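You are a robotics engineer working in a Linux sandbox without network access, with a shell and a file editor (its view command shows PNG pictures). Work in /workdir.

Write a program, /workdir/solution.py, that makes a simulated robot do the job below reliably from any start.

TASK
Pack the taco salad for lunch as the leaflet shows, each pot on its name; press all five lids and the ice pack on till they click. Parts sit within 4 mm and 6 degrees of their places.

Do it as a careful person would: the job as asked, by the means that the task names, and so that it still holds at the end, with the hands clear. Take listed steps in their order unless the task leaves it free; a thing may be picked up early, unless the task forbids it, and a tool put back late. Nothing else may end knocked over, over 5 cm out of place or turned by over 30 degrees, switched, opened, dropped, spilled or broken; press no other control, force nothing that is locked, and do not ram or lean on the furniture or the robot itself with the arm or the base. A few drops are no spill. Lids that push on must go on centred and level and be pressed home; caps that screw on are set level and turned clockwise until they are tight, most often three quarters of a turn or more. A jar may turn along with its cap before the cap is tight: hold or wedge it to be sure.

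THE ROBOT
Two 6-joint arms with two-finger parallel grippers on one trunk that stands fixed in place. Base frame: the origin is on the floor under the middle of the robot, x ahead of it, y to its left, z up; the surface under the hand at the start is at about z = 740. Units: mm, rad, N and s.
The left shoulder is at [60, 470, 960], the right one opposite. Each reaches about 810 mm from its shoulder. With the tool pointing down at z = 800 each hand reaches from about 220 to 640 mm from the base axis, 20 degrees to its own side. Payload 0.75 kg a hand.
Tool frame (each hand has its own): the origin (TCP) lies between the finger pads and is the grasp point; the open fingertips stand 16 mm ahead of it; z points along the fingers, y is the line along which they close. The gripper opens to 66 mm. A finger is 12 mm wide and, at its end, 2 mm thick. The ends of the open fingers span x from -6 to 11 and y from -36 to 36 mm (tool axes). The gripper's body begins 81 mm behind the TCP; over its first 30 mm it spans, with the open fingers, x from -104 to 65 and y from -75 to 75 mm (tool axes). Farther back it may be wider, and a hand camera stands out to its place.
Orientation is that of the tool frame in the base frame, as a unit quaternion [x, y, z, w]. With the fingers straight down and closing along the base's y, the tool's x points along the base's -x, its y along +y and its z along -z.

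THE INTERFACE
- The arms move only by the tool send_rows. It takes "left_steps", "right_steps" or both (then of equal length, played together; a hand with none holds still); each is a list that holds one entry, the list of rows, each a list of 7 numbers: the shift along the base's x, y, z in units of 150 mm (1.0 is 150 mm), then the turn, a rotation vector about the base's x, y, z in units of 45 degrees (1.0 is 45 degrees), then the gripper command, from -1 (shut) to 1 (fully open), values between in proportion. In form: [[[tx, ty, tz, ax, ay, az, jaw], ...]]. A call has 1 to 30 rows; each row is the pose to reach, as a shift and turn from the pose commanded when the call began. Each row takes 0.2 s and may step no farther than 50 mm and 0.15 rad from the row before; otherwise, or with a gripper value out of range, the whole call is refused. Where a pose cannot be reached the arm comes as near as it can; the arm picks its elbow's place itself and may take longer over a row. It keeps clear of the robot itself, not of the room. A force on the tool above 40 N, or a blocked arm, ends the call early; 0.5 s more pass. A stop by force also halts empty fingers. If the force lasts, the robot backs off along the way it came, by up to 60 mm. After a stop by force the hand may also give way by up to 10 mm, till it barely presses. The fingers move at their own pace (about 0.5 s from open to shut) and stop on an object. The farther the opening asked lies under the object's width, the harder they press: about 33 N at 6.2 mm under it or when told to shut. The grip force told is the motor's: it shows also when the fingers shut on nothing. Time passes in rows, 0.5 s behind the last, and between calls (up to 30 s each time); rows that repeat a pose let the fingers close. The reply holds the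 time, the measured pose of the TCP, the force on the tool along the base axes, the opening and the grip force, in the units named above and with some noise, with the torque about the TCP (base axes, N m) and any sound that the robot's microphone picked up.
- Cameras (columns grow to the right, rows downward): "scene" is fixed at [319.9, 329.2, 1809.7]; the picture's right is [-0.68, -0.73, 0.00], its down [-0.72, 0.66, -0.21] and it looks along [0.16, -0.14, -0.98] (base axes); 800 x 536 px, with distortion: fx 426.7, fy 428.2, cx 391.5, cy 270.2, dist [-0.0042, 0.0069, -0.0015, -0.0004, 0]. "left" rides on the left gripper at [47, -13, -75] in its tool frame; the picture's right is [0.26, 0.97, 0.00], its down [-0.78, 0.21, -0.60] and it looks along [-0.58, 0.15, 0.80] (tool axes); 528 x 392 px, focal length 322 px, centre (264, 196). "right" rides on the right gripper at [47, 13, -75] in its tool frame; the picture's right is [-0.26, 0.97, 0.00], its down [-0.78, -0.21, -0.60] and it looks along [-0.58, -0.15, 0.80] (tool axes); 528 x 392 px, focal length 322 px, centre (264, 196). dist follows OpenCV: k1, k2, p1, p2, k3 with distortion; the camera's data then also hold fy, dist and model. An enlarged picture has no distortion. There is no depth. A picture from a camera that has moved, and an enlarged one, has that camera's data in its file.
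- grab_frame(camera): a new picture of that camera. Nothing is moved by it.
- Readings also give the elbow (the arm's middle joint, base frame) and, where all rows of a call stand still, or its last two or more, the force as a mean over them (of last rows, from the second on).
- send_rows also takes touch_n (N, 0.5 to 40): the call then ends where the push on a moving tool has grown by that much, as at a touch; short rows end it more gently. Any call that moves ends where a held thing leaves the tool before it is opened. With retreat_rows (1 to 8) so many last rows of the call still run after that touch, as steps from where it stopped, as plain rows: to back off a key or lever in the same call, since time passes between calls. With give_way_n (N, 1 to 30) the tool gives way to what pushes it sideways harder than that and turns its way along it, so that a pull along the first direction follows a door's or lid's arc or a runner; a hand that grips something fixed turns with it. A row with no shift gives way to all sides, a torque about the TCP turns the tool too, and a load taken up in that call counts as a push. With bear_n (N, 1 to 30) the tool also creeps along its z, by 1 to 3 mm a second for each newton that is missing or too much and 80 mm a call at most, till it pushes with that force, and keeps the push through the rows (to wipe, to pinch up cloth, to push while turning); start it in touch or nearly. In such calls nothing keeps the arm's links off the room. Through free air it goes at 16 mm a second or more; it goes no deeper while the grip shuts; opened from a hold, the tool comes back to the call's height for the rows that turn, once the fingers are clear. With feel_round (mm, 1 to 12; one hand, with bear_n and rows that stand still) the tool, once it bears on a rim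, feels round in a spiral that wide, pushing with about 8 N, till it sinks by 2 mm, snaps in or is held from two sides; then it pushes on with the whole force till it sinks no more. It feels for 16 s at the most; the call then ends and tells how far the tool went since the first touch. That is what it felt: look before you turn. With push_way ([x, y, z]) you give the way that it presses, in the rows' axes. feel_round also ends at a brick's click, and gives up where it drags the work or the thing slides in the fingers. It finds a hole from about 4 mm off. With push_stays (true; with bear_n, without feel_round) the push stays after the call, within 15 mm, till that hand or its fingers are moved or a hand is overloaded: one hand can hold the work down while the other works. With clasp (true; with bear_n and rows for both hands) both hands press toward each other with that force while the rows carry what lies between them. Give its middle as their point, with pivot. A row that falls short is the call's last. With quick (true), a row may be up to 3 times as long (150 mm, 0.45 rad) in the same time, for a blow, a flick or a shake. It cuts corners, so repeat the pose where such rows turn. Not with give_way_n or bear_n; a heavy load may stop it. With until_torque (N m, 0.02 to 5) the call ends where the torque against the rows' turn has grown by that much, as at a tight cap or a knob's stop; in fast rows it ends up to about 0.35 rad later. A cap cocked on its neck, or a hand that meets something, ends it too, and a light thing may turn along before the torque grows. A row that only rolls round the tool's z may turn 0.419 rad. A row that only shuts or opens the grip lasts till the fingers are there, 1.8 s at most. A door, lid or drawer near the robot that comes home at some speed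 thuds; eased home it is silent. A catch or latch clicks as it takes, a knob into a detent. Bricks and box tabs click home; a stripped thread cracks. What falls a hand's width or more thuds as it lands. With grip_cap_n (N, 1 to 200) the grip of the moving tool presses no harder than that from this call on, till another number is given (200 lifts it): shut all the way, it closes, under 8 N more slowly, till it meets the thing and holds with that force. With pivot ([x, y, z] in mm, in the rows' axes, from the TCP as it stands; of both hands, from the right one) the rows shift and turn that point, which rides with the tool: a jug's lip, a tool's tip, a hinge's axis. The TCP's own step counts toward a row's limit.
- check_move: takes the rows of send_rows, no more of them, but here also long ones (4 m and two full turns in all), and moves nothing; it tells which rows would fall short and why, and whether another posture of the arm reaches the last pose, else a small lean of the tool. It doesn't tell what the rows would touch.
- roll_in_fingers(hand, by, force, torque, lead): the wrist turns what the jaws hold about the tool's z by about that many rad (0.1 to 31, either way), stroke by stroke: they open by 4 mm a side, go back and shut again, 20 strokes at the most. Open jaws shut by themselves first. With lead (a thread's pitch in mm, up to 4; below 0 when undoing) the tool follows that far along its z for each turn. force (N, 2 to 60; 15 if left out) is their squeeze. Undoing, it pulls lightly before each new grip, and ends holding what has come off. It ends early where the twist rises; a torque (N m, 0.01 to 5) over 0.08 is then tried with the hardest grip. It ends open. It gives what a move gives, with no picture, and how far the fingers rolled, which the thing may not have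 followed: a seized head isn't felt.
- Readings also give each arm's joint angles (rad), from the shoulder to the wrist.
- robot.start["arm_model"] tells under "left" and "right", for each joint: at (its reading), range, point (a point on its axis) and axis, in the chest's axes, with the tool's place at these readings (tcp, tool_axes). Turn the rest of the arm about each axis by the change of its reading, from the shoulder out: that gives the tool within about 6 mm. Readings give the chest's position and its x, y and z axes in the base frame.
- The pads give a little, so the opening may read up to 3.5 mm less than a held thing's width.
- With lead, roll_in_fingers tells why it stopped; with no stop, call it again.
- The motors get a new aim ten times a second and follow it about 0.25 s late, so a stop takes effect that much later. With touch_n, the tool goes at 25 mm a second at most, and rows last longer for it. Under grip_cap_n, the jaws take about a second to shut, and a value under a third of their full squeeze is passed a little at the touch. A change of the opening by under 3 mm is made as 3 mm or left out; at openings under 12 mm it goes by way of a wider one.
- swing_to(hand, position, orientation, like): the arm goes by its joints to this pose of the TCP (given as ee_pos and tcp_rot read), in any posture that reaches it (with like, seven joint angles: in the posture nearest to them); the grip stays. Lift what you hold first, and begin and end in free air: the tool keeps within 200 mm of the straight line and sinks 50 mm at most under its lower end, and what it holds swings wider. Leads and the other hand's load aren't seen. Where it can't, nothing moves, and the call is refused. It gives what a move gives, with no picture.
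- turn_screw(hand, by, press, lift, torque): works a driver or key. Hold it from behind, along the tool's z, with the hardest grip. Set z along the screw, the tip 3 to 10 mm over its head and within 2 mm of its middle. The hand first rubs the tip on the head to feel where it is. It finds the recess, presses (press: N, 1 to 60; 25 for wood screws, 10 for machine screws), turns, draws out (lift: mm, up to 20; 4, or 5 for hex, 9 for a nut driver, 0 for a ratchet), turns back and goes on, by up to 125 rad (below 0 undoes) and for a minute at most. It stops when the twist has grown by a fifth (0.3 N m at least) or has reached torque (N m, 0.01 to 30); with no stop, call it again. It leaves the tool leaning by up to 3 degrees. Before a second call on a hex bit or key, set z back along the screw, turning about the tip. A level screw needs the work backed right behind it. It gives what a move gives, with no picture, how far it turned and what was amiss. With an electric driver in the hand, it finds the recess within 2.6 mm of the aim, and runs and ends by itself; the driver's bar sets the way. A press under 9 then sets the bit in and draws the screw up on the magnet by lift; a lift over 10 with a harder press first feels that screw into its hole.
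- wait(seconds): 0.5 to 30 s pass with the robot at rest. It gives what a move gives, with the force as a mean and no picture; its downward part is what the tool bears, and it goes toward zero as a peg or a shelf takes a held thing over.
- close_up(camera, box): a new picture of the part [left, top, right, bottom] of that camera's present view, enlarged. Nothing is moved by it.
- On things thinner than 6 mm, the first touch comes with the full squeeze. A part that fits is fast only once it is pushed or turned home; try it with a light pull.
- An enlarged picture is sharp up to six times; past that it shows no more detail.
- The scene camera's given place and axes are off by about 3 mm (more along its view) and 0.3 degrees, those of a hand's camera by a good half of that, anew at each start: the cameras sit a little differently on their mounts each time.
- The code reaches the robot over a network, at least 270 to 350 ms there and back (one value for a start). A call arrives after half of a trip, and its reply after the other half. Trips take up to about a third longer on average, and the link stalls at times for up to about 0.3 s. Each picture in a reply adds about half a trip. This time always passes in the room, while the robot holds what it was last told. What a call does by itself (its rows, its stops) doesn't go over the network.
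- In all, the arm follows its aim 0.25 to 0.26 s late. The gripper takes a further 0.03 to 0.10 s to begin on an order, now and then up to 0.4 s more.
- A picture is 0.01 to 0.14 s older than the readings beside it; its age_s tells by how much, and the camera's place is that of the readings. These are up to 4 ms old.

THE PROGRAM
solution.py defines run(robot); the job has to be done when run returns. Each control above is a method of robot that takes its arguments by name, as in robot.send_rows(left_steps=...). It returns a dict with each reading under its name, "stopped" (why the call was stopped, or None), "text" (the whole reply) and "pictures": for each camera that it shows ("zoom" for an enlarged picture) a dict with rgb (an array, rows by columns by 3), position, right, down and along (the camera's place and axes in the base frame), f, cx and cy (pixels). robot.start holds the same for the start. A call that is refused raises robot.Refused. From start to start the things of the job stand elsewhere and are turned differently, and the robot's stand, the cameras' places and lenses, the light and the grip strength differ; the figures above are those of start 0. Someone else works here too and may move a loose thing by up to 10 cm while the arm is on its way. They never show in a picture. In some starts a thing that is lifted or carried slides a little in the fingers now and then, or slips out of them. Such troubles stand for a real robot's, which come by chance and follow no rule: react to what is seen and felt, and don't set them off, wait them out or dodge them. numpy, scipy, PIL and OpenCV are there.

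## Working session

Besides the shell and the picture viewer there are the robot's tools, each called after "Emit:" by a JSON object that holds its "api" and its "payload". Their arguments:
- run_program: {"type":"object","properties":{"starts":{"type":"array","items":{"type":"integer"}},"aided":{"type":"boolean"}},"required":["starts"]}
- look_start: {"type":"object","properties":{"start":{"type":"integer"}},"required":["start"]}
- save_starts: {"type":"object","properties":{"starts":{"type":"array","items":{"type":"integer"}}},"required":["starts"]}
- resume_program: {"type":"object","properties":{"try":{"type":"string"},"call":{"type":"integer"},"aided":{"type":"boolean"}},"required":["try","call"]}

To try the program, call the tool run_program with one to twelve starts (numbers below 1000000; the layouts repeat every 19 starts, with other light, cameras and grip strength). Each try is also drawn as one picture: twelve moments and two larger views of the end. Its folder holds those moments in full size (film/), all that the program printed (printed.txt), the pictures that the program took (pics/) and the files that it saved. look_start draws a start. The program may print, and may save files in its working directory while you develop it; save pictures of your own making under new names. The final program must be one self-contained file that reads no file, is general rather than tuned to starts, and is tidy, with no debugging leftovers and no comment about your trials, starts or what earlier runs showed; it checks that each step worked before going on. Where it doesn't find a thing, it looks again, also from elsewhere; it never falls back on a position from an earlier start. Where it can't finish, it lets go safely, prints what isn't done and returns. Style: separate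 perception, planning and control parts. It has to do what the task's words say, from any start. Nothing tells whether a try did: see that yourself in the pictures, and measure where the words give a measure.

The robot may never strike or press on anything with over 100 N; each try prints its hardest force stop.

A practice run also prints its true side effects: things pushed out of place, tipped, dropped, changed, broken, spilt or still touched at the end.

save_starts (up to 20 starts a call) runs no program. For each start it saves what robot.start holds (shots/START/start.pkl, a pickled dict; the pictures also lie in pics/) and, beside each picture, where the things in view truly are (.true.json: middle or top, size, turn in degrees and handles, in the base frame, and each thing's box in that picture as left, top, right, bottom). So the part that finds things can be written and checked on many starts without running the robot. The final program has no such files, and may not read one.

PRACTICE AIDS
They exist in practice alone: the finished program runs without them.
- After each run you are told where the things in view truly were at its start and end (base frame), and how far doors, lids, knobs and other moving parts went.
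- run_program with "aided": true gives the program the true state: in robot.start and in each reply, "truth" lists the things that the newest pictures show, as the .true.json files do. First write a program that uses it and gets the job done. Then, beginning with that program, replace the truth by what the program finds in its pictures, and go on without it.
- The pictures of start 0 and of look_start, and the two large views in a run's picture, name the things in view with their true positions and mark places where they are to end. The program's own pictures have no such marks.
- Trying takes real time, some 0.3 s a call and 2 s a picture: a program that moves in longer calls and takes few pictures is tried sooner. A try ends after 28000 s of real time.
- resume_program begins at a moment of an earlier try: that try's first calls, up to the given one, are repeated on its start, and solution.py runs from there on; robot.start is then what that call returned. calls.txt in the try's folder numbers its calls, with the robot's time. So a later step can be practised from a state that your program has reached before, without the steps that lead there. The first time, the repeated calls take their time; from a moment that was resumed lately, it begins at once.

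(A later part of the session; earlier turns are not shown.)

View /workdir/runs/029_start104/film.png

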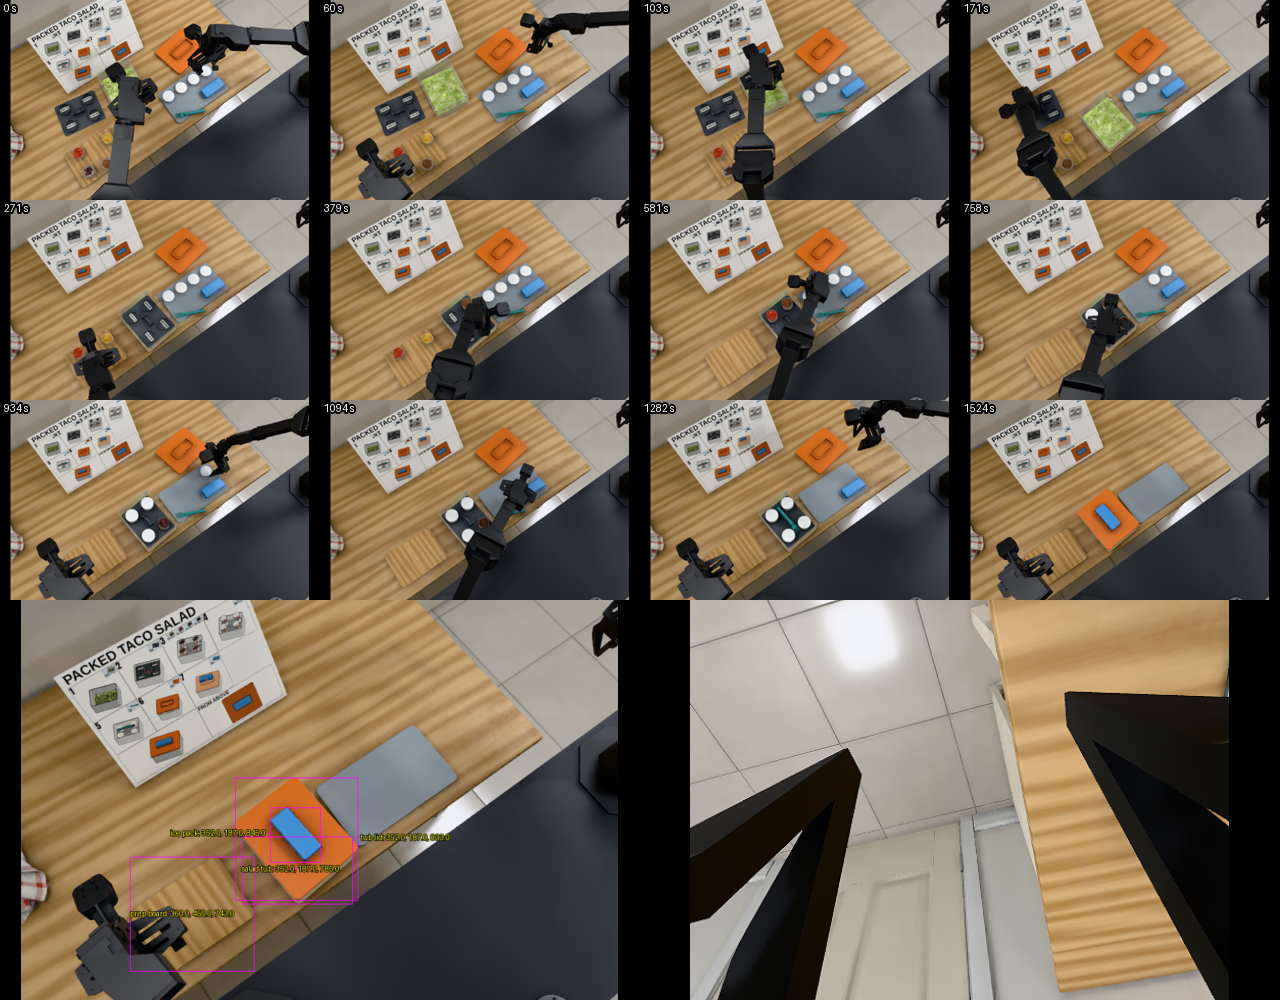

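```bash
cd /workdir; grep -l "insert tub lid side .* height [45]" runs/029_*/trace.txt; f=$(grep -l "insert tub lid side .* height [45]" runs/029_*/trace.txt | head -1); awk '/^STEP.*carry tub lid/{p=1} /^STEP.*press tub/{p=0} p' $f | cut -c1-160 | tail -62;  f=$(grep -l "inspect fork side 2.7" runs/029_*/trace.txt); echo $f; awk '/^STEP.*carry fork/{p=1} /^STEP.*carry tub/{p=0} p' $f | grep -v " set " | cut -c1-160
```

```text
runs/029_start100/trace.txt
  #508 r low z 856.2 err [ 1.   0.5  3.1  0.1 -0.  -0. ] F [-1.6 -1.6  1.6]
  #509 r push 6 off [ 1.2  0.6 -0.2 -0.   0.   0. ] F [-4.2 -5.6  7.6]
   #510 see tub lid(held) True 98/111 *106/111 106/111 [ 0.4  0.9 -0.2  2.2 -0.3 -0.1] -> [379.6 33.9 824.9 y87 t2.2]
  #510 MISFIT insert tub lid side 2.1 height 4.8 turn 2.2
   #512 see tub lid(held) True *107/111 107/111 107/111 [ 0.1 -0.1  0.1 -0.  -0.  -0. ] -> [380.0 34.6 835.5 y87 t2.2]
   #512 see tub None 0/0  -> [378.2 32.4 740.5 y87 t0.0]
  #513 r set z 863.8 err [ 0.4  0.3 -0.7  0.1 -0.   0. ] F [-1.4  0.  -1.9]
  #514 r set z 865.7 err [ 0.5  0.2  1.2  0.2 -0.1  0. ] F [ 1.8  3.6 -2.3]
  #515 r set z 864.1 err [-0.1 -0.1 -0.4  0.2 -0.1  0. ] F [-1.1 -0.6 -1.5]
  #516 r low z 861.8 err [ 0.1  0.7  2.2  0.3 -0.2  0.1] F [ 1.2  0.6  0.6]
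  #517 r low z 859.9 err [ 0.3 -0.2  1.9  0.2 -0.1 -0.3] F [ 0.4  2.6 -0.1]
  #518 r low z 859.0 err [ 0.4  0.2  3.8  0.2 -0.1 -0.3] F [-4.2 -4.7  0. ]
  #519 r push 6 off [ 1.  -1.  -3.2 -0.1  0.   0.4] F [-2.  -3.3  4.1]
  #520 r low z 855.9 err [ 1.3  0.1  2.8  0.  -0.1  0.1] F [ 0.6  1.6  2.2]
  #521 r push 6 off [ 1.3  0.2 -0.1  0.2 -0.1  0.1] F [ 0.1 -0.7  8.3]
   #522 see tub lid(held) True 97/110 *105/110 105/110 [ 0.2  0.8 -0.   2.2 -0.3 -0.1] -> [379.7 33.5 824.5 y87 t2.4]
  #522 MISFIT insert tub lid side 1.9 height 4.6 turn 2.4
   #524 see tub lid(held) True *105/109 105/109 105/109 [-0.  -0.2  0.1  0.1 -0.  -0. ] -> [379.4 32.7 834.5 y87 t2.3]
   #524 see tub None 0/0  -> [378.2 32.4 740.5 y87 t0.0]
  #525 r set z 864.5 err [-1.1 -1.  -0.  -0.1 -0.1 -0. ] F [-2.2 -3.7 -2. ]
  #526 r set z 865.4 err [-1.2 -1.1  0.9 -0.1  0.1  0. ] F [-3.5 -6.3 -1.4]
  #527 r set z 868.4 err [-0.1  0.5  3.9  0.2 -0.1  0.1] F [-4.6 -6.5 -0.7]
  #528 r set z 864.2 err [-0.1 -0.1 -0.3 -0.1  0.1 -0.1] F [-0.4  0.4 -1.3]
  #529 r low z 860.4 err [ 0.1  0.1  0.8  0.1 -0.1 -0.2] F [ 0.1  0.2  0.2]
  #530 r low z 858.7 err [-0.4  0.6  3.2  0.1 -0.  -0. ] F [-2.9 -2.9 -0.1]
  #531 r push 6 off [-0.4  0.6 -2.6  0.1  0.   0.2] F [-1.2 -1.   5.8]
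  #532 r low z 856.0 err [-0.3  1.1  2.7  0.1 -0.2  0. ] F [-1.6 -2.3  2.7]
  #533 r push 6 off [-0.5  1.3 -0.   0.1 -0.2  0. ] F [-1.6 -1.7  7. ]
   #534 see tub lid(held) True 105/108 *105/108 [ 0.   0.3  0.2  2.  -0.2 -0.1] -> [379.7 34.2 824.9 y87 t2.2]
  #534 MISFIT insert tub lid side 2.4 height 4.8 turn 2.2
   #536 see tub lid(held) True *105/108 [-0.1 -0.3  0.1  0.  -0.  -0. ] -> [380.0 34.4 834.4 y87 t2.3]
   #536 see tub None 0/0  -> [378.2 32.4 740.5 y87 t0.0]
  #537 r set z 867.4 err [-0.8  1.   2.9 -0.   0.1 -0.1] F [-5.2 -6.8 -1.5]
  #538 r set z 864.1 err [ 0.6  0.2 -0.3  0.1 -0.1 -0.2] F [ 3.6  5.  -0.5]
  #539 r set z 866.8 err [ 0.5  0.5  2.3  0.2  0.1 -0.1] F [ 1.3  2.8 -0.9]
  #540 r set z 866.1 err [ 0.6 -0.3  1.6 -0.1 -0.   0.1] F [-1.  -0.7 -1.2]
  #541 r low z 860.6 err [ 0.4  0.1 -1.5  0.1 -0.1 -0.1] F [ 1.9  1.9  1. ]
  #542 r low z 857.9 err [ 1.9 -0.5  0.7  0.3 -0.3  0.2] F [-2.6 -4.1 -0.6]
  #543 r low z 856.4 err [ 1.9  0.5  2.3  0.5 -0.3  0.1] F [-1.5 -2.6  0.5]
  #544 r low z 856.3 err [ 1.9  0.3  2.9  0.3 -0.3  0.2] F [-2.  -3.   0.9]
  #545 r push 6 off [ 1.8  0.4 -0.3  0.3 -0.3  0.2] F [  2.8   3.1  10.5]
   #546 see tub lid(held) True 106/108 *105/108 [-0.1  0.1  0.3  1.9  0.  -0. ] -> [378.4 33.2 825.0 y87 t2.2]
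  #546 MISFIT insert tub lid side 0.9 height 5.0 turn 2.2
   #548 see tub lid(held) True *104/108 104/108 104/108 [-0.1 -0.2  0.   0.1  0.  -0. ] -> [379.0 32.4 832.8 y87 t2.1]
   #548 see tub None 0/0  -> [378.2 32.4 740.5 y87 t0.0]
  #549 r set z 862.4 err [ 0.7  0.7 -1.9  0.1 -0.1  0. ] F [ 3.6  4.8 -0.6]
  #550 r set z 862.6 err [ 0.2 -0.2 -1.7 -0.1  0.   0.1] F [ 1.3  4.3 -2. ]
  #551 r set z 861.8 err [-0.2 -0.4 -2.5  0.1  0.   0. ] F [ 1.3  0.6 -2.7]
  #552 r set z 865.4 err [ 0.3 -0.8  1.1 -0.2 -0.   0.1] F [-4.4 -6.3 -1.2]
  #553 r low z 860.4 err [ 0.1 -0.5 -1.2 -0.  -0.  -0.1] F [-1.2 -1.7 -0.1]
  #554 r low z 858.1 err [-0.4  0.6  1.1 -0.   0.1 -0.1] F [-0.5  0.1 -1.4]
  #555 r low z 857.5 err [ 0.5  1.3  3.3  0.3 -0.2  0. ] F [ 2.8  4.9 -0.5]
  #556 r push 6 off [-1.4 -0.2 -4.4 -0.3  0.   0.1] F [ 0.8  1.8  4. ]
  #557 r low z 852.9 err [-0.6  0.9  2.6  0.1  0.   0.1] F [-1.  -0.7  5.5]
  #558 r push 6 off [-0.7  0.9 -0.1  0.1 -0.1  0.2] F [-1.2 -1.4 10.2]
   #559 see tub lid(held) True *105/108 [-0.  -0.3  0.  -0.2 -0.1  0. ] -> [378.5 34.7 821.7 y87 t0.1]
  #559 MISFIT insert tub lid side 2.4 height -0.3 turn 0.2
  #560 r push 0 off [ 0.3  0.4  0.2 -0.2  0.  -0.1] F [-1.9 -3.1  4.7]
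STEP #562 t 1160 inspect tub lid
   #564 see tub None 0/0  -> [378.2 32.4 740.5 y87 t0.0]
   #564 see tub lid True *183/183 [-0.2 -2.1  2.1  0.5  0.7  0.5] -> [378.6 33.1 823.6 y88 t0.6]
  #564 MISFIT inspect tub lid side 1.9 height 2.1 turn 0.7
runs/029_start105/trace.txt
STEP #462 t 953 carry fork
 PLAN fork [299.2 -121.2 744.9 y97 t0.4] right cost 1.9 lean 12 pt (-8, 0, 7) head 97 stop False cpu 0.1
   #464 see fork True *95/95 [-0.2  0.7  2.3  0.1  0.2 -0.1] -> [298.7 -120.9 747.0 y97 t0.3]
   #467 see fork True *69/74 [-0.3  1.7 -1.4  0.3 -0.1 -0. ] -> [298.5 -120.8 746.7 y97 t0.4]
  #471 r low z 770.6 err [ 0.4 -0.  -0.5 -0.   0.  -0.1] F [-0.1 -0.7  0.7]
  #472 r low z 764.2 err [-0.3 -0.5 -1.4 -0.2  0.2 -0.3] F [ 0.6  0.7  0. ]
  #473 r shut -> 11.2
   #475 see fork(held) True *41/41 [ 0.1  0.6 -0.6  0.4 -0.1  0.1] -> [300.4 -119.2 770.9 y97 t0.9]
   #480 see fork(held) True *41/41 [ 0.5 -0.2 -0.1 -0.1 -0.1  0.1] -> [251.2 56.9 853.7 y-5 t0.3]
   #480 see holder True *91/109 91/109 [ 0.  -0.5 -0.  -0.1 -0.1 -0. ] -> [362.5 45.7 773.6 y-5 t0.2]
   #483 see fork(held) True *41/41 [ 0.2 -0.1 -0.3  0.1  0.2  0.1] -> [363.3 46.1 819.2 y-5 t0.5]
   #483 see holder True *57/74 60/73 [-0.9 -0.5  0.8 -0.1  0.  -0.4] -> [362.1 45.6 773.6 y-5 t0.2]
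  #488 r low z 830.3 err [-0.1  0.4  0.3  0.   0.   0. ] F [-1.7 -3.4 -0.5]
  #489 r low z 825.2 err [-1.8 -1.  -1.2 -0.3  0.3  0.1] F [-1.9 -3.2 -0.9]
  #490 r low z 822.7 err [-1.1  0.8  0.9  0.2  0.   0.2] F [ 1.1  4.2  0.3]
  #491 r low z 820.7 err [ 0.1  1.5  2.2  0.3 -0.2 -0.1] F [-1.8 -4.1  0.9]
  #492 r low z 820.7 err [-0.2  1.   2.2  0.4 -0.2 -0.1] F [ 3.3  7.4  3.3]
  #493 r push 6 off [-1.   0.  -0.1  0.2 -0.1  0.3] F [-0.3 -0.1  9.8]
   #494 see fork(held) True *40/40 [ 0.7 -0.3  0.2  0.  -0.1 -0.1] -> [361.7 45.5 802.9 y-5 t0.4]
  #494 MISFIT insert fork side 0.9 height -0.7 turn 0.4
  #495 r push 0 off [ 0.  -0.   0.  -0.  -0.1  0. ] F [ 1.8  4.2  7.1]
STEP #499 t 1030 inspect fork
   #501 see holder True *249/291 248/291 [ 0.5 -0.   0.  -0.2 -0.3  0.2] -> [362.2 45.6 773.6 y-5 t0.2]
   #501 see fork True *74/80 74/80 73/79 [-1.8  1.1 -0.9  0.5  0.3 -0.6] -> [360.1 46.4 802.5 y-5 t0.7]
  #501 MISFIT inspect fork side 2.7 height -1.1 turn 0.7
STEP #501 t 1034 carry fork
 PLAN fork [360.1 46.4 802.5 y-5 t0.7] left cost 1.9 lean 0 pt (-8, 0, 7) head -5 stop False cpu 0.1
   #507 see fork True *91/91 [ 0.4 -0.6  3.2 -2.2  1.   0.5] -> [360.5 46.1 803.7 y-5 t1.3]
   #510 see fork True *72/72 [-0.3  0.2  1.1  0.6 -0.6 -0.2] -> [360.5 46.2 804.4 y-5 t0.6]
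  #513 l low z 830.7 err [ 0.1 -0.5  2.1 -0.3  0.   0.2] F [-1.8  2.6 -0.2]
  #514 l low z 826.0 err [-1.3 -0.1 -0.3 -0.1 -0.2 -0.1] F [ 2.5 -3.3 -0.3]
  #515 l low z 823.1 err [ 0.5  0.3  1.2 -0.3  0.   0.2] F [-2.9  4.6 -0.5]
  #516 l low z 821.1 err [-0.1 -0.2 -0.8  0.1  0.1 -0.1] F [ 0.1 -1.1 -0.6]
  #517 l shut -> 11.2
   #519 see fork(held) True *38/38 [ 0.2 -0.  -0.4  0.1 -0.1 -0. ] -> [360.9 44.2 828.3 y-5 t0.7]
   #522 see fork(held) True *38/38 [ 0.2 -0.1  0.1  0.1 -0.1  0.1] -> [266.9 54.2 854.3 y-5 t0.3]
   #522 see holder True *76/107 76/107 [ 0.4  0.2 -0.5  0.1 -0.1  0. ] -> [361.7 45.9 773.6 y-5 t0.2]
   #525 see fork(held) True *38/38 [ 0.1  0.  -0.4  0.1  0.  -0.1] -> [363.8 43.9 824.2 y-5 t0.2]
   #525 see holder True *50/60 52/60 [ 0.5  0.5 -0.  -0.2  0.  -0.3] -> [362.0 46.2 773.6 y-5 t0.2]
  #530 l low z 831.3 err [-0.8  1.   0.6  0.1 -0.2  0.1] F [-1.5  1.3 -1. ]
  #531 l low z 826.6 err [ 0.  -0.1 -0.  -0.2 -0.3  0.1] F [ 0.2 -1.5  0.3]
  #532 l low z 821.2 err [-0.2  0.1 -0.8  0.1  0.3 -0.1] F [-2.   2.8 -0.6]
  #533 l low z 820.9 err [ 0.8 -1.1  3.6 -0.3 -0.1 -0.3] F [ 1.3 -1.4  7.2]
  #534 l push 6 off [ 0.9 -1.  -0.  -0.3 -0.2  0.1] F [ 2.7 -3.6 10.7]
   #535 see fork(held) True *39/39 [-0.1  0.2 -0.4  0.1 -0.1 -0. ] -> [363.4 45.1 804.1 y-5 t0.2]
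  #535 MISFIT insert fork side 1.3 height 0.6 turn 0.3
  #536 l push 0 off [-0.1  0.  -0.   0.   0.   0. ] F [-1.2  1.9  4.4]
STEP #540 t 1114 inspect fork
   #542 see holder True *272/298 271/298 [-0.  -0.4 -0.1 -0.   0.2  0. ] -> [362.1 45.9 773.6 y-5 t0.2]
   #542 see fork True *92/92 [-1.5  1.3  1.1  0.2  0.1  0.2] -> [362.3 45.7 804.0 y-5 t0.1]
  #542 MISFIT inspect fork side 0.3 height 0.5 turn 0.3
```

```bash
cd /workdir && cat build.sh && wc -l src/* && diff -r src tmp/src_029 && echo same
```

```text
#!/bin/bash
# ./build.sh            -> final solution.py ; ./build.sh dev exp.py -> with logging and an experiment
cd /workdir; cat src/*.py > core.py
if [ "$1" = dev ]; then cat core.py dev.py $2 > solution.py; else cp core.py solution.py; fi
python3 -c "import ast;ast.parse(open('solution.py').read())"
   156 src/10_geometry.py
   372 src/20_shapes.py
   187 src/30_fitting.py
   124 src/35_estimation.py
   142 src/40_finding.py
   244 src/45_sight.py
   291 src/50_control.py
   380 src/60_planning.py
   196 src/65_handling.py
   250 src/70_job.py
  2342 total
same
```

```bash
cd /workdir && cat src/10_geometry.py src/20_shapes.py
```

```text
import itertools
from contextlib import contextmanager
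from dataclasses import dataclass, field, replace
from functools import cache, partial

import cv2
import numpy as np
from scipy.linalg import block_diag
from scipy.ndimage import maximum_filter1d
from scipy.spatial.transform import Rotation


class Trouble(Exception):
    """A step went wrong in a way that may be mended by looking again and repeating it."""


# =====================================================================================================
# Geometry. Poses are 4 x 4 matrices, in mm and rad.
# =====================================================================================================

X, Y, Z = np.eye(3)
DEG = np.pi / 180


def turn(vector):
    """The rotation matrix of a rotation vector."""
    return cv2.Rodrigues(np.asarray(vector, float))[0]


def turn_vector(matrix):
    return Rotation.from_matrix(matrix).as_rotvec()


def pose_of(position=(0, 0, 0), rotation=np.eye(3)):
    pose = np.eye(4)
    pose[:3, :3], pose[:3, 3] = rotation, position
    return pose


def flat_pose(position, yaw=0.0):
    return pose_of(position, turn(Z * yaw))


def spin(yaw):
    return flat_pose((0, 0, 0), yaw)


def inverse(pose):
    return pose_of(-pose[:3, :3].T @ pose[:3, 3], pose[:3, :3].T)


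def carry(pose, points):
    return np.asarray(points, float) @ pose[:3, :3].T + pose[:3, 3]


def nudged(pose, step):
    """The pose shifted by step[:3] and turned about its own origin by step[3:], in the outer axes."""
    return pose_of(pose[:3, 3] + step[:3], turn(step[3:]) @ pose[:3, :3])


def step_between(first, second):
    return np.r_[second[:3, 3] - first[:3, 3], turn_vector(second[:3, :3] @ first[:3, :3].T)]


def lever(pose, point):
    """How a step of the pose, in its own axes, moves something that rides on it at this point."""
    rotation = pose[:3, :3]
    return np.block([[rotation, np.cross(rotation.T, point - pose[:3, 3]).T], [np.zeros((3, 3)), rotation]])


def in_own_axes(pose, spread):
    """The covariance of a pose step in the outer axes, given in the pose's own."""
    rotation = block_diag(pose[:3, :3], pose[:3, :3])
    return rotation.T @ spread @ rotation


def raised(pose, height, way=Z):
    return pose_of(pose[:3, 3] + way * height / way[2], pose[:3, :3])


def yaw_of(pose):
    return np.arctan2(pose[1, 0] - pose[0, 1], pose[0, 0] + pose[1, 1])


def tilt_of(pose):
    return np.arccos(np.clip(pose[2, 2], -1, 1))


def levelled(pose):
    return flat_pose(pose[:3, 3], yaw_of(pose))


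def toppled(pose):
    return tilt_of(pose) > np.pi / 4


def settled(pose):
    """The pose, turned as little as it takes to be upright, on its side or on its head."""
    return nudged(pose, np.r_[0, 0, 0, unit(np.cross(pose[:3, 2], Z)) * wrapped(tilt_of(pose), np.pi / 2)])


def apart(first, second):
    """The horizontal distance between two poses."""
    return np.linalg.norm(first[:2, 3] - second[:2, 3])


def unit(vectors):
    return vectors / np.maximum(np.linalg.norm(vectors, axis=-1, keepdims=True), 1e-9)


def wrapped(angle, period=2 * np.pi):
    return (angle + period / 2) % period - period / 2


def angle_about(axis, first, second):
    """The turn about the axis that takes the first vector nearest to the second."""
    return np.arctan2(axis @ np.cross(first, second), first @ second - (axis @ first) * (axis @ second))


def angle_between(first, second):
    return np.arccos(np.clip(unit(first) @ unit(second), -1, 1))


def orthonormal(matrix):
    left, _, right = np.linalg.svd(np.asarray(matrix, float))
    return left @ right


def hand_rotation(heading, lean):
    """Fingers down, closing across the heading and leaning toward it, with the camera behind them."""
    return turn(Z * heading) @ turn(-Y * lean) @ np.diag([-1.0, 1, -1])


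def spread_of(sideways, height, tilt, yaw):
    """The covariance of a pose step, from standard deviations in mm and degrees."""
    return np.diag(np.square([sideways, sideways, height, tilt * DEG, tilt * DEG, yaw * DEG]))


def outline(half_x, half_y, radius, z, centre=(0, 0), spacing=4.0):
    """Points and outward normals round a level rounded rectangle; a circle if all three sizes agree."""
    core = np.array([half_x - radius, half_y - radius])
    points, normals = [], []
    for quarter, signs in enumerate([(1, 1), (-1, 1), (-1, -1), (1, -1)]):
        corner = core * signs
        count = int(round(radius * np.pi / 2 / spacing))
        for angle in (quarter + (np.arange(count) + 0.5) / max(count, 1)) * np.pi / 2:
            normals.append([np.cos(angle), np.sin(angle)])
            points.append(corner + radius * np.array(normals[-1]))
        normal = np.round([np.cos((quarter + 1) * np.pi / 2), np.sin((quarter + 1) * np.pi / 2)])
        length = 2 * core[quarter % 2]
        count = int(round(length / spacing))
        for share in (np.arange(count) + 0.5) / max(count, 1):
            normals.append(normal)
            points.append(corner + radius * normal + share * length * np.array([-normal[1], normal[0]]))
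    points = np.array(points) + centre
    return np.c_[points, np.full(len(points), z)], np.c_[normals, np.zeros(len(points))]


# =====================================================================================================
# The parts and the hand: their sizes and the edges that a camera sees of them.
# A part's frame lies in the middle of its underside, with x along its length.
# =====================================================================================================

TABLE = 740.0
HAND_CAMERA = {
    'left': pose_of([47, -12.6, -75], orthonormal([[0.2569, -0.7759, -0.5761], [0.9664, 0.2061, 0.1534], [0, -0.5962, 0.8028]])),
    'right': pose_of([47, 12.6, -75], orthonormal([[-0.2569, -0.7759, -0.5761], [0.9664, -0.2061, -0.1534], [0, -0.5962, 0.8028]])),
}
FILLINGS = {                                # their colours, seen openly and through the pot's wall
    'MINCE': ((-0.59, 0.2, 0.29), (0, -0.14, -0.4)),
    'BEANS': ((-0.87, 0.32, -0.2), (-0.1, -0.19, -0.48)),
    'TOMATO': ((-0.62, 0.81, 0.2), (0.05, 0.12, -0.43)),
    'CHEESE': ((-0.06, 0.04, 0.69), (0.2, -0.12, -0.22)),
}
FINGER_END = np.array([3.5, 0, 16.0])       # the middle between the fingertips, in the tool frame


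@dataclass
class Edges:
    """Points on an edge. The sign tells whether the channel rises or falls outward (0: either); with a
    width the edge is a thin line, and the sign tells whether it is light or dark."""
    points: np.ndarray
    outward: np.ndarray
    along: np.ndarray
    channel: str
    sign: int
    contrast: float
    width: float = 0.0

    def where(self, keep):
        return replace(self, points=self.points[keep], outward=self.outward[keep], along=self.along[keep])


def level_edges(contour, keep, *look):
    points, outward = contour
    keep = np.broadcast_to(keep, len(points))
    return Edges(points[keep], outward[keep], np.cross(Z, outward[keep]), *look)


def straight_edges(start, end, outward, count, *look):
    start, end = np.array(start, float), np.array(end, float)
    points = start + (end - start) * ((np.arange(count) + 0.5) / count)[:, None]
    return Edges(points, np.tile(outward, (count, 1)), np.tile(unit(end - start), (count, 1)), *look)


def facing(contour, eye):
    """The cosine between a wall's outward normal and the way to the eye."""
    return np.sum(unit(eye - contour[0]) * contour[1], 1)


def side_edges(radius, low, high, eye, count, *look):
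    """The two sides of an upright cylinder, as the eye sees them."""
    distance = np.hypot(*eye[:2])
    if distance < 1.3 * radius:
        return []
    angles = np.arctan2(eye[1], eye[0]) + np.arccos(radius / distance) * np.array([1, -1])
    return [straight_edges(radius * normal + Z * low, radius * normal + Z * high, normal, count, *look)
            for normal in np.c_[np.cos(angles), np.sin(angles), [0, 0]]]


def rounded_edges(half, height, radius, centre, spacing, eye, *look):
    """The outline of a box with rounded edges, as the eye sees it."""
    edges = []
    for z, up in ((height - radius, 1), (radius, -1)):
        points, outward = outline(half[0] - radius, half[1] - radius, 0, z, centre, spacing)
        grazing = unit(np.cross(np.cross(Z, outward), eye - points))
        grazing *= np.sign(np.sum(grazing * outward, 1))[:, None]
        edges.append(level_edges((points + radius * grazing, outward), up * grazing[:, 2] > 0, *look))
    return edges


def finger_hulls(opening):
    blade = [[x, y, z] for z, xs, ys in ((16, (-1.5, 8.5), (1, 3)), (-24, (-9.5, 16.5), (1, 18))) for x in xs for y in ys]
    root = [[x, y, z] for z, xs, ys in ((-24, (-9.5, 16.5), (3, 18)), (-50, (-14, 17), (3, 27))) for x in xs for y in ys]
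    carriage = [[x, y, z] for x, z in ((22, -38), (21, -55), (-20, -38), (-20, -55), (13, -28)) for y in (7, 65)]
    return [(np.array(hull) + Y * opening / 2) * [1, side, 1] for side in (1, -1) for hull in (blade, root, carriage)]


def hand_boxes(opening):
    """The fingers' carriage, the camera and the body, in the tool frame: half sizes, front face and middle."""
    return [((21, opening / 2 + 42), -34, (0, 0)), ((19, 35), -66, (49, 0)), ((84.5, 75), -81, (-19.5, 0))]


@cache
def hand_points(opening):
    """Points on the outside of the hand, in the tool frame."""
    blades = [[3.5 + x * (6 + 0.19 * up), side * (opening / 2 + y * (2 + 0.41 * up)), 16 - up]
              for up in np.arange(0, 45, 2.0) for x in (-1, 0, 1) for y in (0, 1) for side in (1, -1)]
    return np.vstack([blades, *(outline(*half, 3, z, middle, 12)[0] for half, z, middle in hand_boxes(opening))])


class Fingers:
    """The open fingers, in the tool frame."""

    def __init__(self, opening):
        self.half = opening / 2

    def edges(self, eye):
        edges = []
        for side in (1, -1):
            y = side * self.half
            edges += [straight_edges([-1.45, y, 16], [8.4, y, 16], -side * Y, 6, 'light', 1, 20),
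                      straight_edges([-1.45, y, 16], [-9.85, y, -24], -X - side * Y, 14, 'light', 1, 20),
                      straight_edges([8.4, y + side * 1.3, 16], [16.6, y + side * 18.15, -24], X + Z, 14, 'light', 1, 20)]
        return edges


def outline_distance(points, half, corner):
    """The signed distance from a rounded rectangle, seen from above."""
    beyond = np.abs(points[..., :2]) - half + corner
    return np.linalg.norm(np.maximum(beyond, 0), axis=-1) + np.minimum(beyond.max(-1), 0) - corner


def box_distance(points, half, corner, height, centre=(0, 0), wall=None):
    """The signed distance from an upright box with rounded corners, or from its wall alone."""
    sideways = outline_distance(points[..., :2] - centre, half, corner)
    if wall:
        sideways = np.abs(sideways + wall / 2) - wall / 2
    above = points[..., 2] - height
    return np.hypot(np.maximum(sideways, 0), np.maximum(above, 0)) + np.minimum(np.maximum(sideways, above), 0)


class Shape:
    """A part, bounded by a rounded box."""
    half = (0.0, 0.0)
    corner = 0.0
    height = 0.0
    turns = (0.0, np.pi)            # the turns about z that leave it looking the same
    colour = None                   # against the table: log brightness, log red / green, log green / blue
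    large = False                   # a large part lies flat on the table itself
    least_match = 1.0               # of colour and edges together, out of 2, for it to count as found
    least_points = 25               # of its edges, likewise

    @property
    def face(self):
        """The half sizes, the corner radius and the height of the patch that shows its colour from above."""
        return self.half, self.corner, self.height

    def guesses(self, pose):
        """The poses from which to start a fit where the part's colour shows at this one, and their covariance."""
        return [pose @ spin(yaw) for yaw in (0, np.pi)[:1 + (len(self.turns) <= 2)]], spread_of(5, 2, 0.2, 3)

    def contour(self, z, inset=0.0, spacing=5.0):
        return outline(self.half[0] - inset, self.half[1] - inset, max(self.corner - inset, 0), z, spacing=spacing)

    def distance(self, points):
        return box_distance(points, self.half, self.corner, self.height)

    def hulls(self, pose):
        return [carry(pose, np.vstack([self.contour(z, spacing=8)[0] for z in (0, self.height)]))]

    def silhouette(self, eye, *look, spacing=5.0):
        """The outline against the background: the top edge on the far side, the bottom one on the near."""
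        top, bottom = self.contour(self.height, spacing=spacing), self.contour(0, spacing=spacing)
        return [level_edges(top, facing(top, eye) < 0, *look), level_edges(bottom, facing(bottom, eye) >= 0, *look)]


class Holder(Shape):
    """The labels read along x."""
    half, corner, height = (95.5, 75.5), 10.5, 2.2
    colour, large = (-0.62, -0.25, -0.44), True
    wells = np.array([[-55, 42], [55, 42], [-55, -42], [55, -42]], float)
    ring_inner, ring_outer, ring_top = 23.5, 26.9, 11.6
    label_half, label_shift, label_z = (21.2, 7.8), 3.0, 2.8
    bar_half, bar_top = (19.0, 5.7), 19.0
    post_x, post_half, cradle_floor, post_top = 22.0, (3.0, 10.5), 30.0, 37.5

    def shows_in_well(self, points, well, eye):
        """Whether the eye sees these points of a label over the ring round it."""
        over_ring = points + (eye - points) * (self.ring_top - self.label_z) / (eye[2] - self.label_z)
        return np.linalg.norm(over_ring[..., :2] - well, axis=-1) < self.ring_inner - 1

    def edges(self, eye):
        edges = self.silhouette(eye, 'light', 1, 12, spacing=7)
        for well in self.wells:
            label = outline(*self.label_half, 0, self.label_z, well + [0, self.label_shift])
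            inner = outline(*[self.ring_inner] * 3, self.ring_top, well, 7)
            outer = outline(*[self.ring_outer] * 3, self.ring_top, well, 7)
            foot = outline(*[self.ring_outer] * 3, self.height, well, 7)
            edges += [level_edges(label, self.shows_in_well(label[0], well, eye), 'light', -1, 25),
                      level_edges(inner, facing(inner, eye) < -0.2, 'light', 1, 4),
                      level_edges(outer, facing(outer, eye) > 0.2, 'light', -1, 4),
                      level_edges(foot, facing(foot, eye) > 0.2, 'light', 1, 4)]
        return edges

    def distance(self, points):
        folded = np.concatenate([np.abs(points[..., :2]), points[..., 2:]], -1)
        return np.min([super().distance(points), box_distance(points, self.bar_half, 0, self.bar_top),
                       box_distance(folded, self.post_half, 0, self.post_top, (self.post_x, 0)),
                       box_distance(folded, [self.ring_outer] * 2, self.ring_outer, self.ring_top, self.wells[1])], 0)


class TubLid(Shape):
    half, corner, height = (104.0, 84.0), 13.3, 11.1
    colour, large = (-0.43, 0.45, 0.85), True
    frame_half, frame_corner, frame_wall, frame_top = (58.45, 26.65), 7.5, 3.0, 21.2

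    def frame(self, z, inset=0.0):
        return outline(self.frame_half[0] - inset, self.frame_half[1] - inset, self.frame_corner - inset, z)

    def edges(self, eye):
        """The frame's walls show a deeper orange than the level faces."""
        top, outer = self.contour(self.height), self.frame(self.frame_top)
        edges = [*self.silhouette(eye, 'orange', -1, 15), level_edges(top, facing(top, eye) > 0.2, 'light', -1, 6),
                 level_edges(outer, facing(outer, eye) > 0.2, 'orange', 1, 8)]
        for z, sign in ((self.frame_top, -1), (self.height, 1)):
            inner = self.frame(z, self.frame_wall)
            edges.append(level_edges(inner, facing(inner, eye) < -0.2, 'orange', sign, 8))
        return edges

    def distance(self, points):
        frame = box_distance(points, self.frame_half, self.frame_corner, self.frame_top, wall=self.frame_wall)
        return np.minimum(super().distance(points), frame)


class FilledTubLid(TubLid):
    """With the ice pack in it, the frame's faint edges are too easily mistaken."""

    def edges(self, eye):
        return self.silhouette(eye, 'orange', -1, 15, spacing=4)


class PotLid(Shape):
    half, corner, height = (26.65, 26.65), 26.65, 11.9
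    turns = np.arange(24) * np.pi / 12
    colour, least_match = (0.6, -0.2, -0.38), 1.15

    def edges(self, eye):
        top, brow, bottom = self.contour(self.height, spacing=2.5), self.contour(self.height, spacing=4), self.contour(0, spacing=3)
        return [level_edges(top, facing(top, eye) < 0.1, 'blue', -1, 15),
                level_edges(brow, facing(brow, eye) >= 0.1, 'blue', -1, 6),
                level_edges(bottom, facing(bottom, eye) > 0.25, 'light', 0, 10)]


class Pot(Shape):
    half, corner, height = (23.0, 23.0), 23.0, 41.6
    turns = PotLid.turns
    face, least_match = ((20.0, 20.0), 20.0, 32.0), 0.75
    wall = 1.4

    def __init__(self, colour, tint=None):
        self.colour, self.tint = colour, tint

    def edges(self, eye):
        rim, foot = self.contour(self.height, self.wall / 2, 2.5), self.contour(0.8, spacing=2.5)
        return [level_edges(rim, True, 'blue', 1, 3, self.wall),
                level_edges(foot, facing(foot, eye) > 0.05, 'blue', -1, 6),
                *side_edges(self.half[0], 3, self.height - 3, eye, 10, 'blue', -1, 6)]

    def distance(self, points):
        return super().distance(np.concatenate([points[..., :2], np.maximum(points[..., 2:], self.height - points[..., 2:])], -1))

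    def pose_at(self, place, stance, heading=0.0):
        """With its middle over this place: upright (0), on its side with its mouth to the heading (1), or on its head (2)."""
        middle = place + Z * (self.half[0] if stance == 1 else self.height / 2)
        return pose_of(middle, turn(Z * heading) @ turn(Y * stance * np.pi / 2)) @ pose_of(-Z * self.height / 2)


class ToppledPot(Pot):
    """On its side or its head. The filling stays where it is, so its level tells which end is the mouth."""
    face, least_match, least_points = ((22.0, 22.0), 22.0, 22.0), 1.1, 66
    level = 29.3

    def guesses(self, pose):
        lying = [self.pose_at(pose[:3, 3], 1, heading * DEG) @ pose_of(6 * Z) for heading in range(0, 360, 30)]
        return lying + [self.pose_at(pose[:3, 3], 2)], spread_of(7, 6, 3, 12)

    def edges(self, eye):
        look = 'plastic', -1, 8
        edges = side_edges(self.half[0], 3, self.height - 3, eye, 14, *look)
        for z, up in ((0.3, -1), (self.height, 1)):
            points, outward = self.contour(z, spacing=2.5)
            near = facing((points, outward), eye) > 0
            edges.append(level_edges((points, outward + up * Z), near != (up * (eye[2] - z) > 0), *look))
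        level, rim = self.contour(self.level, 1, 2.5), self.contour(self.height, spacing=2.5)
        looks_in = eye[2] - self.height > 0.3 * np.hypot(*eye[:2])
        return edges + [level_edges((level[0], level[1] + 100 * Z), facing(level, eye) > 0.25, 'red', -1, 5),
                        level_edges(rim, looks_in & (rim[1] @ unit(eye * [1, 1, 0]) > 0.5), 'blue', 1, 20)]


class IcePack(Shape):
    half, corner, height = (55.0, 23.0), 5.0, 22.6
    colour = (0.17, -0.71, -0.69)

    def edges(self, eye):
        return rounded_edges(self.half, self.height, self.corner, (0, 0), 3.25, eye, 'cool', -1, 15)


class Fork(Shape):
    """The tines point along x."""
    half, corner, height = (68.0, 11.0), 2.5, 11.0
    turns = (0.0,)
    colour = (-0.28, -1.29, -0.38)
    face, least_match = ((68.0, 6.5), 2.5, 7.0), 1.22
    handle_half, handle_middle = (48.0, 5.5), (-20.0, 0)
    head_half, head_middle, head_top = (20.0, 11.0), (48.0, 0), 2.6
    slots = 45.9                    # where the gaps between the tines begin

    def edges(self, eye):
        look = 'teal', -1, 15
        handle = partial(rounded_edges, self.handle_half, self.height, self.corner, self.handle_middle)
        edges = [edge.where((edge.outward[:, 1] != 0) & (edge.points[:, 0] < 23)) for edge in handle(3.6, eye, *look)]
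        edges += [edge.where(edge.outward[:, 0] < 0) for edge in handle(0.7, eye, *look)]
        for side in (1, -1):
            z = self.head_top / 2 if side * eye[1] > self.half[1] else self.head_top
            corners = np.array([[29.5, 7.2, z], [38, 11, z], [46, 10.85, z], [66, 10.1, z]]) * [1, side, 1]
            edges += [straight_edges(*corners[k:k + 2], side * Y, count, *look) for k, count in enumerate((8, 3, 5))]
        z = self.head_top / 4 if eye[0] > self.slots else self.head_top
        return edges + [straight_edges([self.slots, y - 0.5, z], [self.slots, y + 0.5, z], X, 2, *look) for y in (-6, 0, 6)]

    def distance(self, points):
        return np.minimum(box_distance(points, self.handle_half, 0, self.height, self.handle_middle),
                          box_distance(points, self.head_half, 0, self.head_top, self.head_middle))

    def hulls(self, pose):
        boxes = (self.handle_half, self.handle_middle, self.height), (self.head_half, self.head_middle, self.head_top)
        return [carry(pose, np.vstack([outline(*half, 0, z, middle)[0] for z in (0, top)])) for half, middle, top in boxes]


class Tub(Shape):
    half, corner, height = (100.1, 80.1), 11.8, 89.7
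    colour, large = (0.13, -0.29, 0.22), True
    face, least_match = ((97.0, 77.0), 10.0, 20.0), 0.75
    wall = 3.2
    ledge = 34.0                    # the height at which the holder rests

    def edges(self, eye):
        foot = self.contour(0)
        return [level_edges(self.contour(self.height), True, 'clear', -1, 4),
                level_edges(self.contour(self.height, self.wall), True, 'clear', 1, 2),
                level_edges(foot, facing(foot, eye) > 0.1, 'blue', -1, 12)]

    def distance(self, points):
        """Within the wall, what counts is the depth under the rim."""
        distance = box_distance(points, self.half, self.corner, self.height, wall=self.wall)
        return np.where(distance < 0, points[..., 2] - self.height, distance)


class Board(Shape):
    corner, height, large, least_match = 12.0, 7.0, True, 0.75

    def __init__(self, half, colour=None):
        self.half, self.colour = half, colour

    def edges(self, eye):
        look = ('light', 0, 5) if self.colour is None else ('cool', -1, 12)
        return self.silhouette(eye, *look, spacing=8)


class Group(Shape):
    """Parts that may hide one another, and others that may hide them, as (shape, pose in the group's frame)."""

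    def __init__(self, members, bystanders=()):
        self.members, self.bystanders = members, list(bystanders)

    def edges(self, eye):
        edges = []
        for index, (shape, pose) in enumerate(self.members):
            others = self.members[:index] + self.members[index + 1:] + self.bystanders
            for edge in shape.edges(carry(inverse(pose), eye)):
                points = carry(pose, edge.points)
                rays = points[:, None] + unit(eye - points)[:, None] * np.arange(2, 60, 4)[:, None]
                seen = np.ones(len(points), bool)
                for other, place in others:
                    seen &= other.distance(carry(inverse(place), rays)).min(1) > 0
                edges.append(replace(edge, points=points, outward=edge.outward @ pose[:3, :3].T,
                                     along=edge.along @ pose[:3, :3].T).where(seen))
        return edges
```

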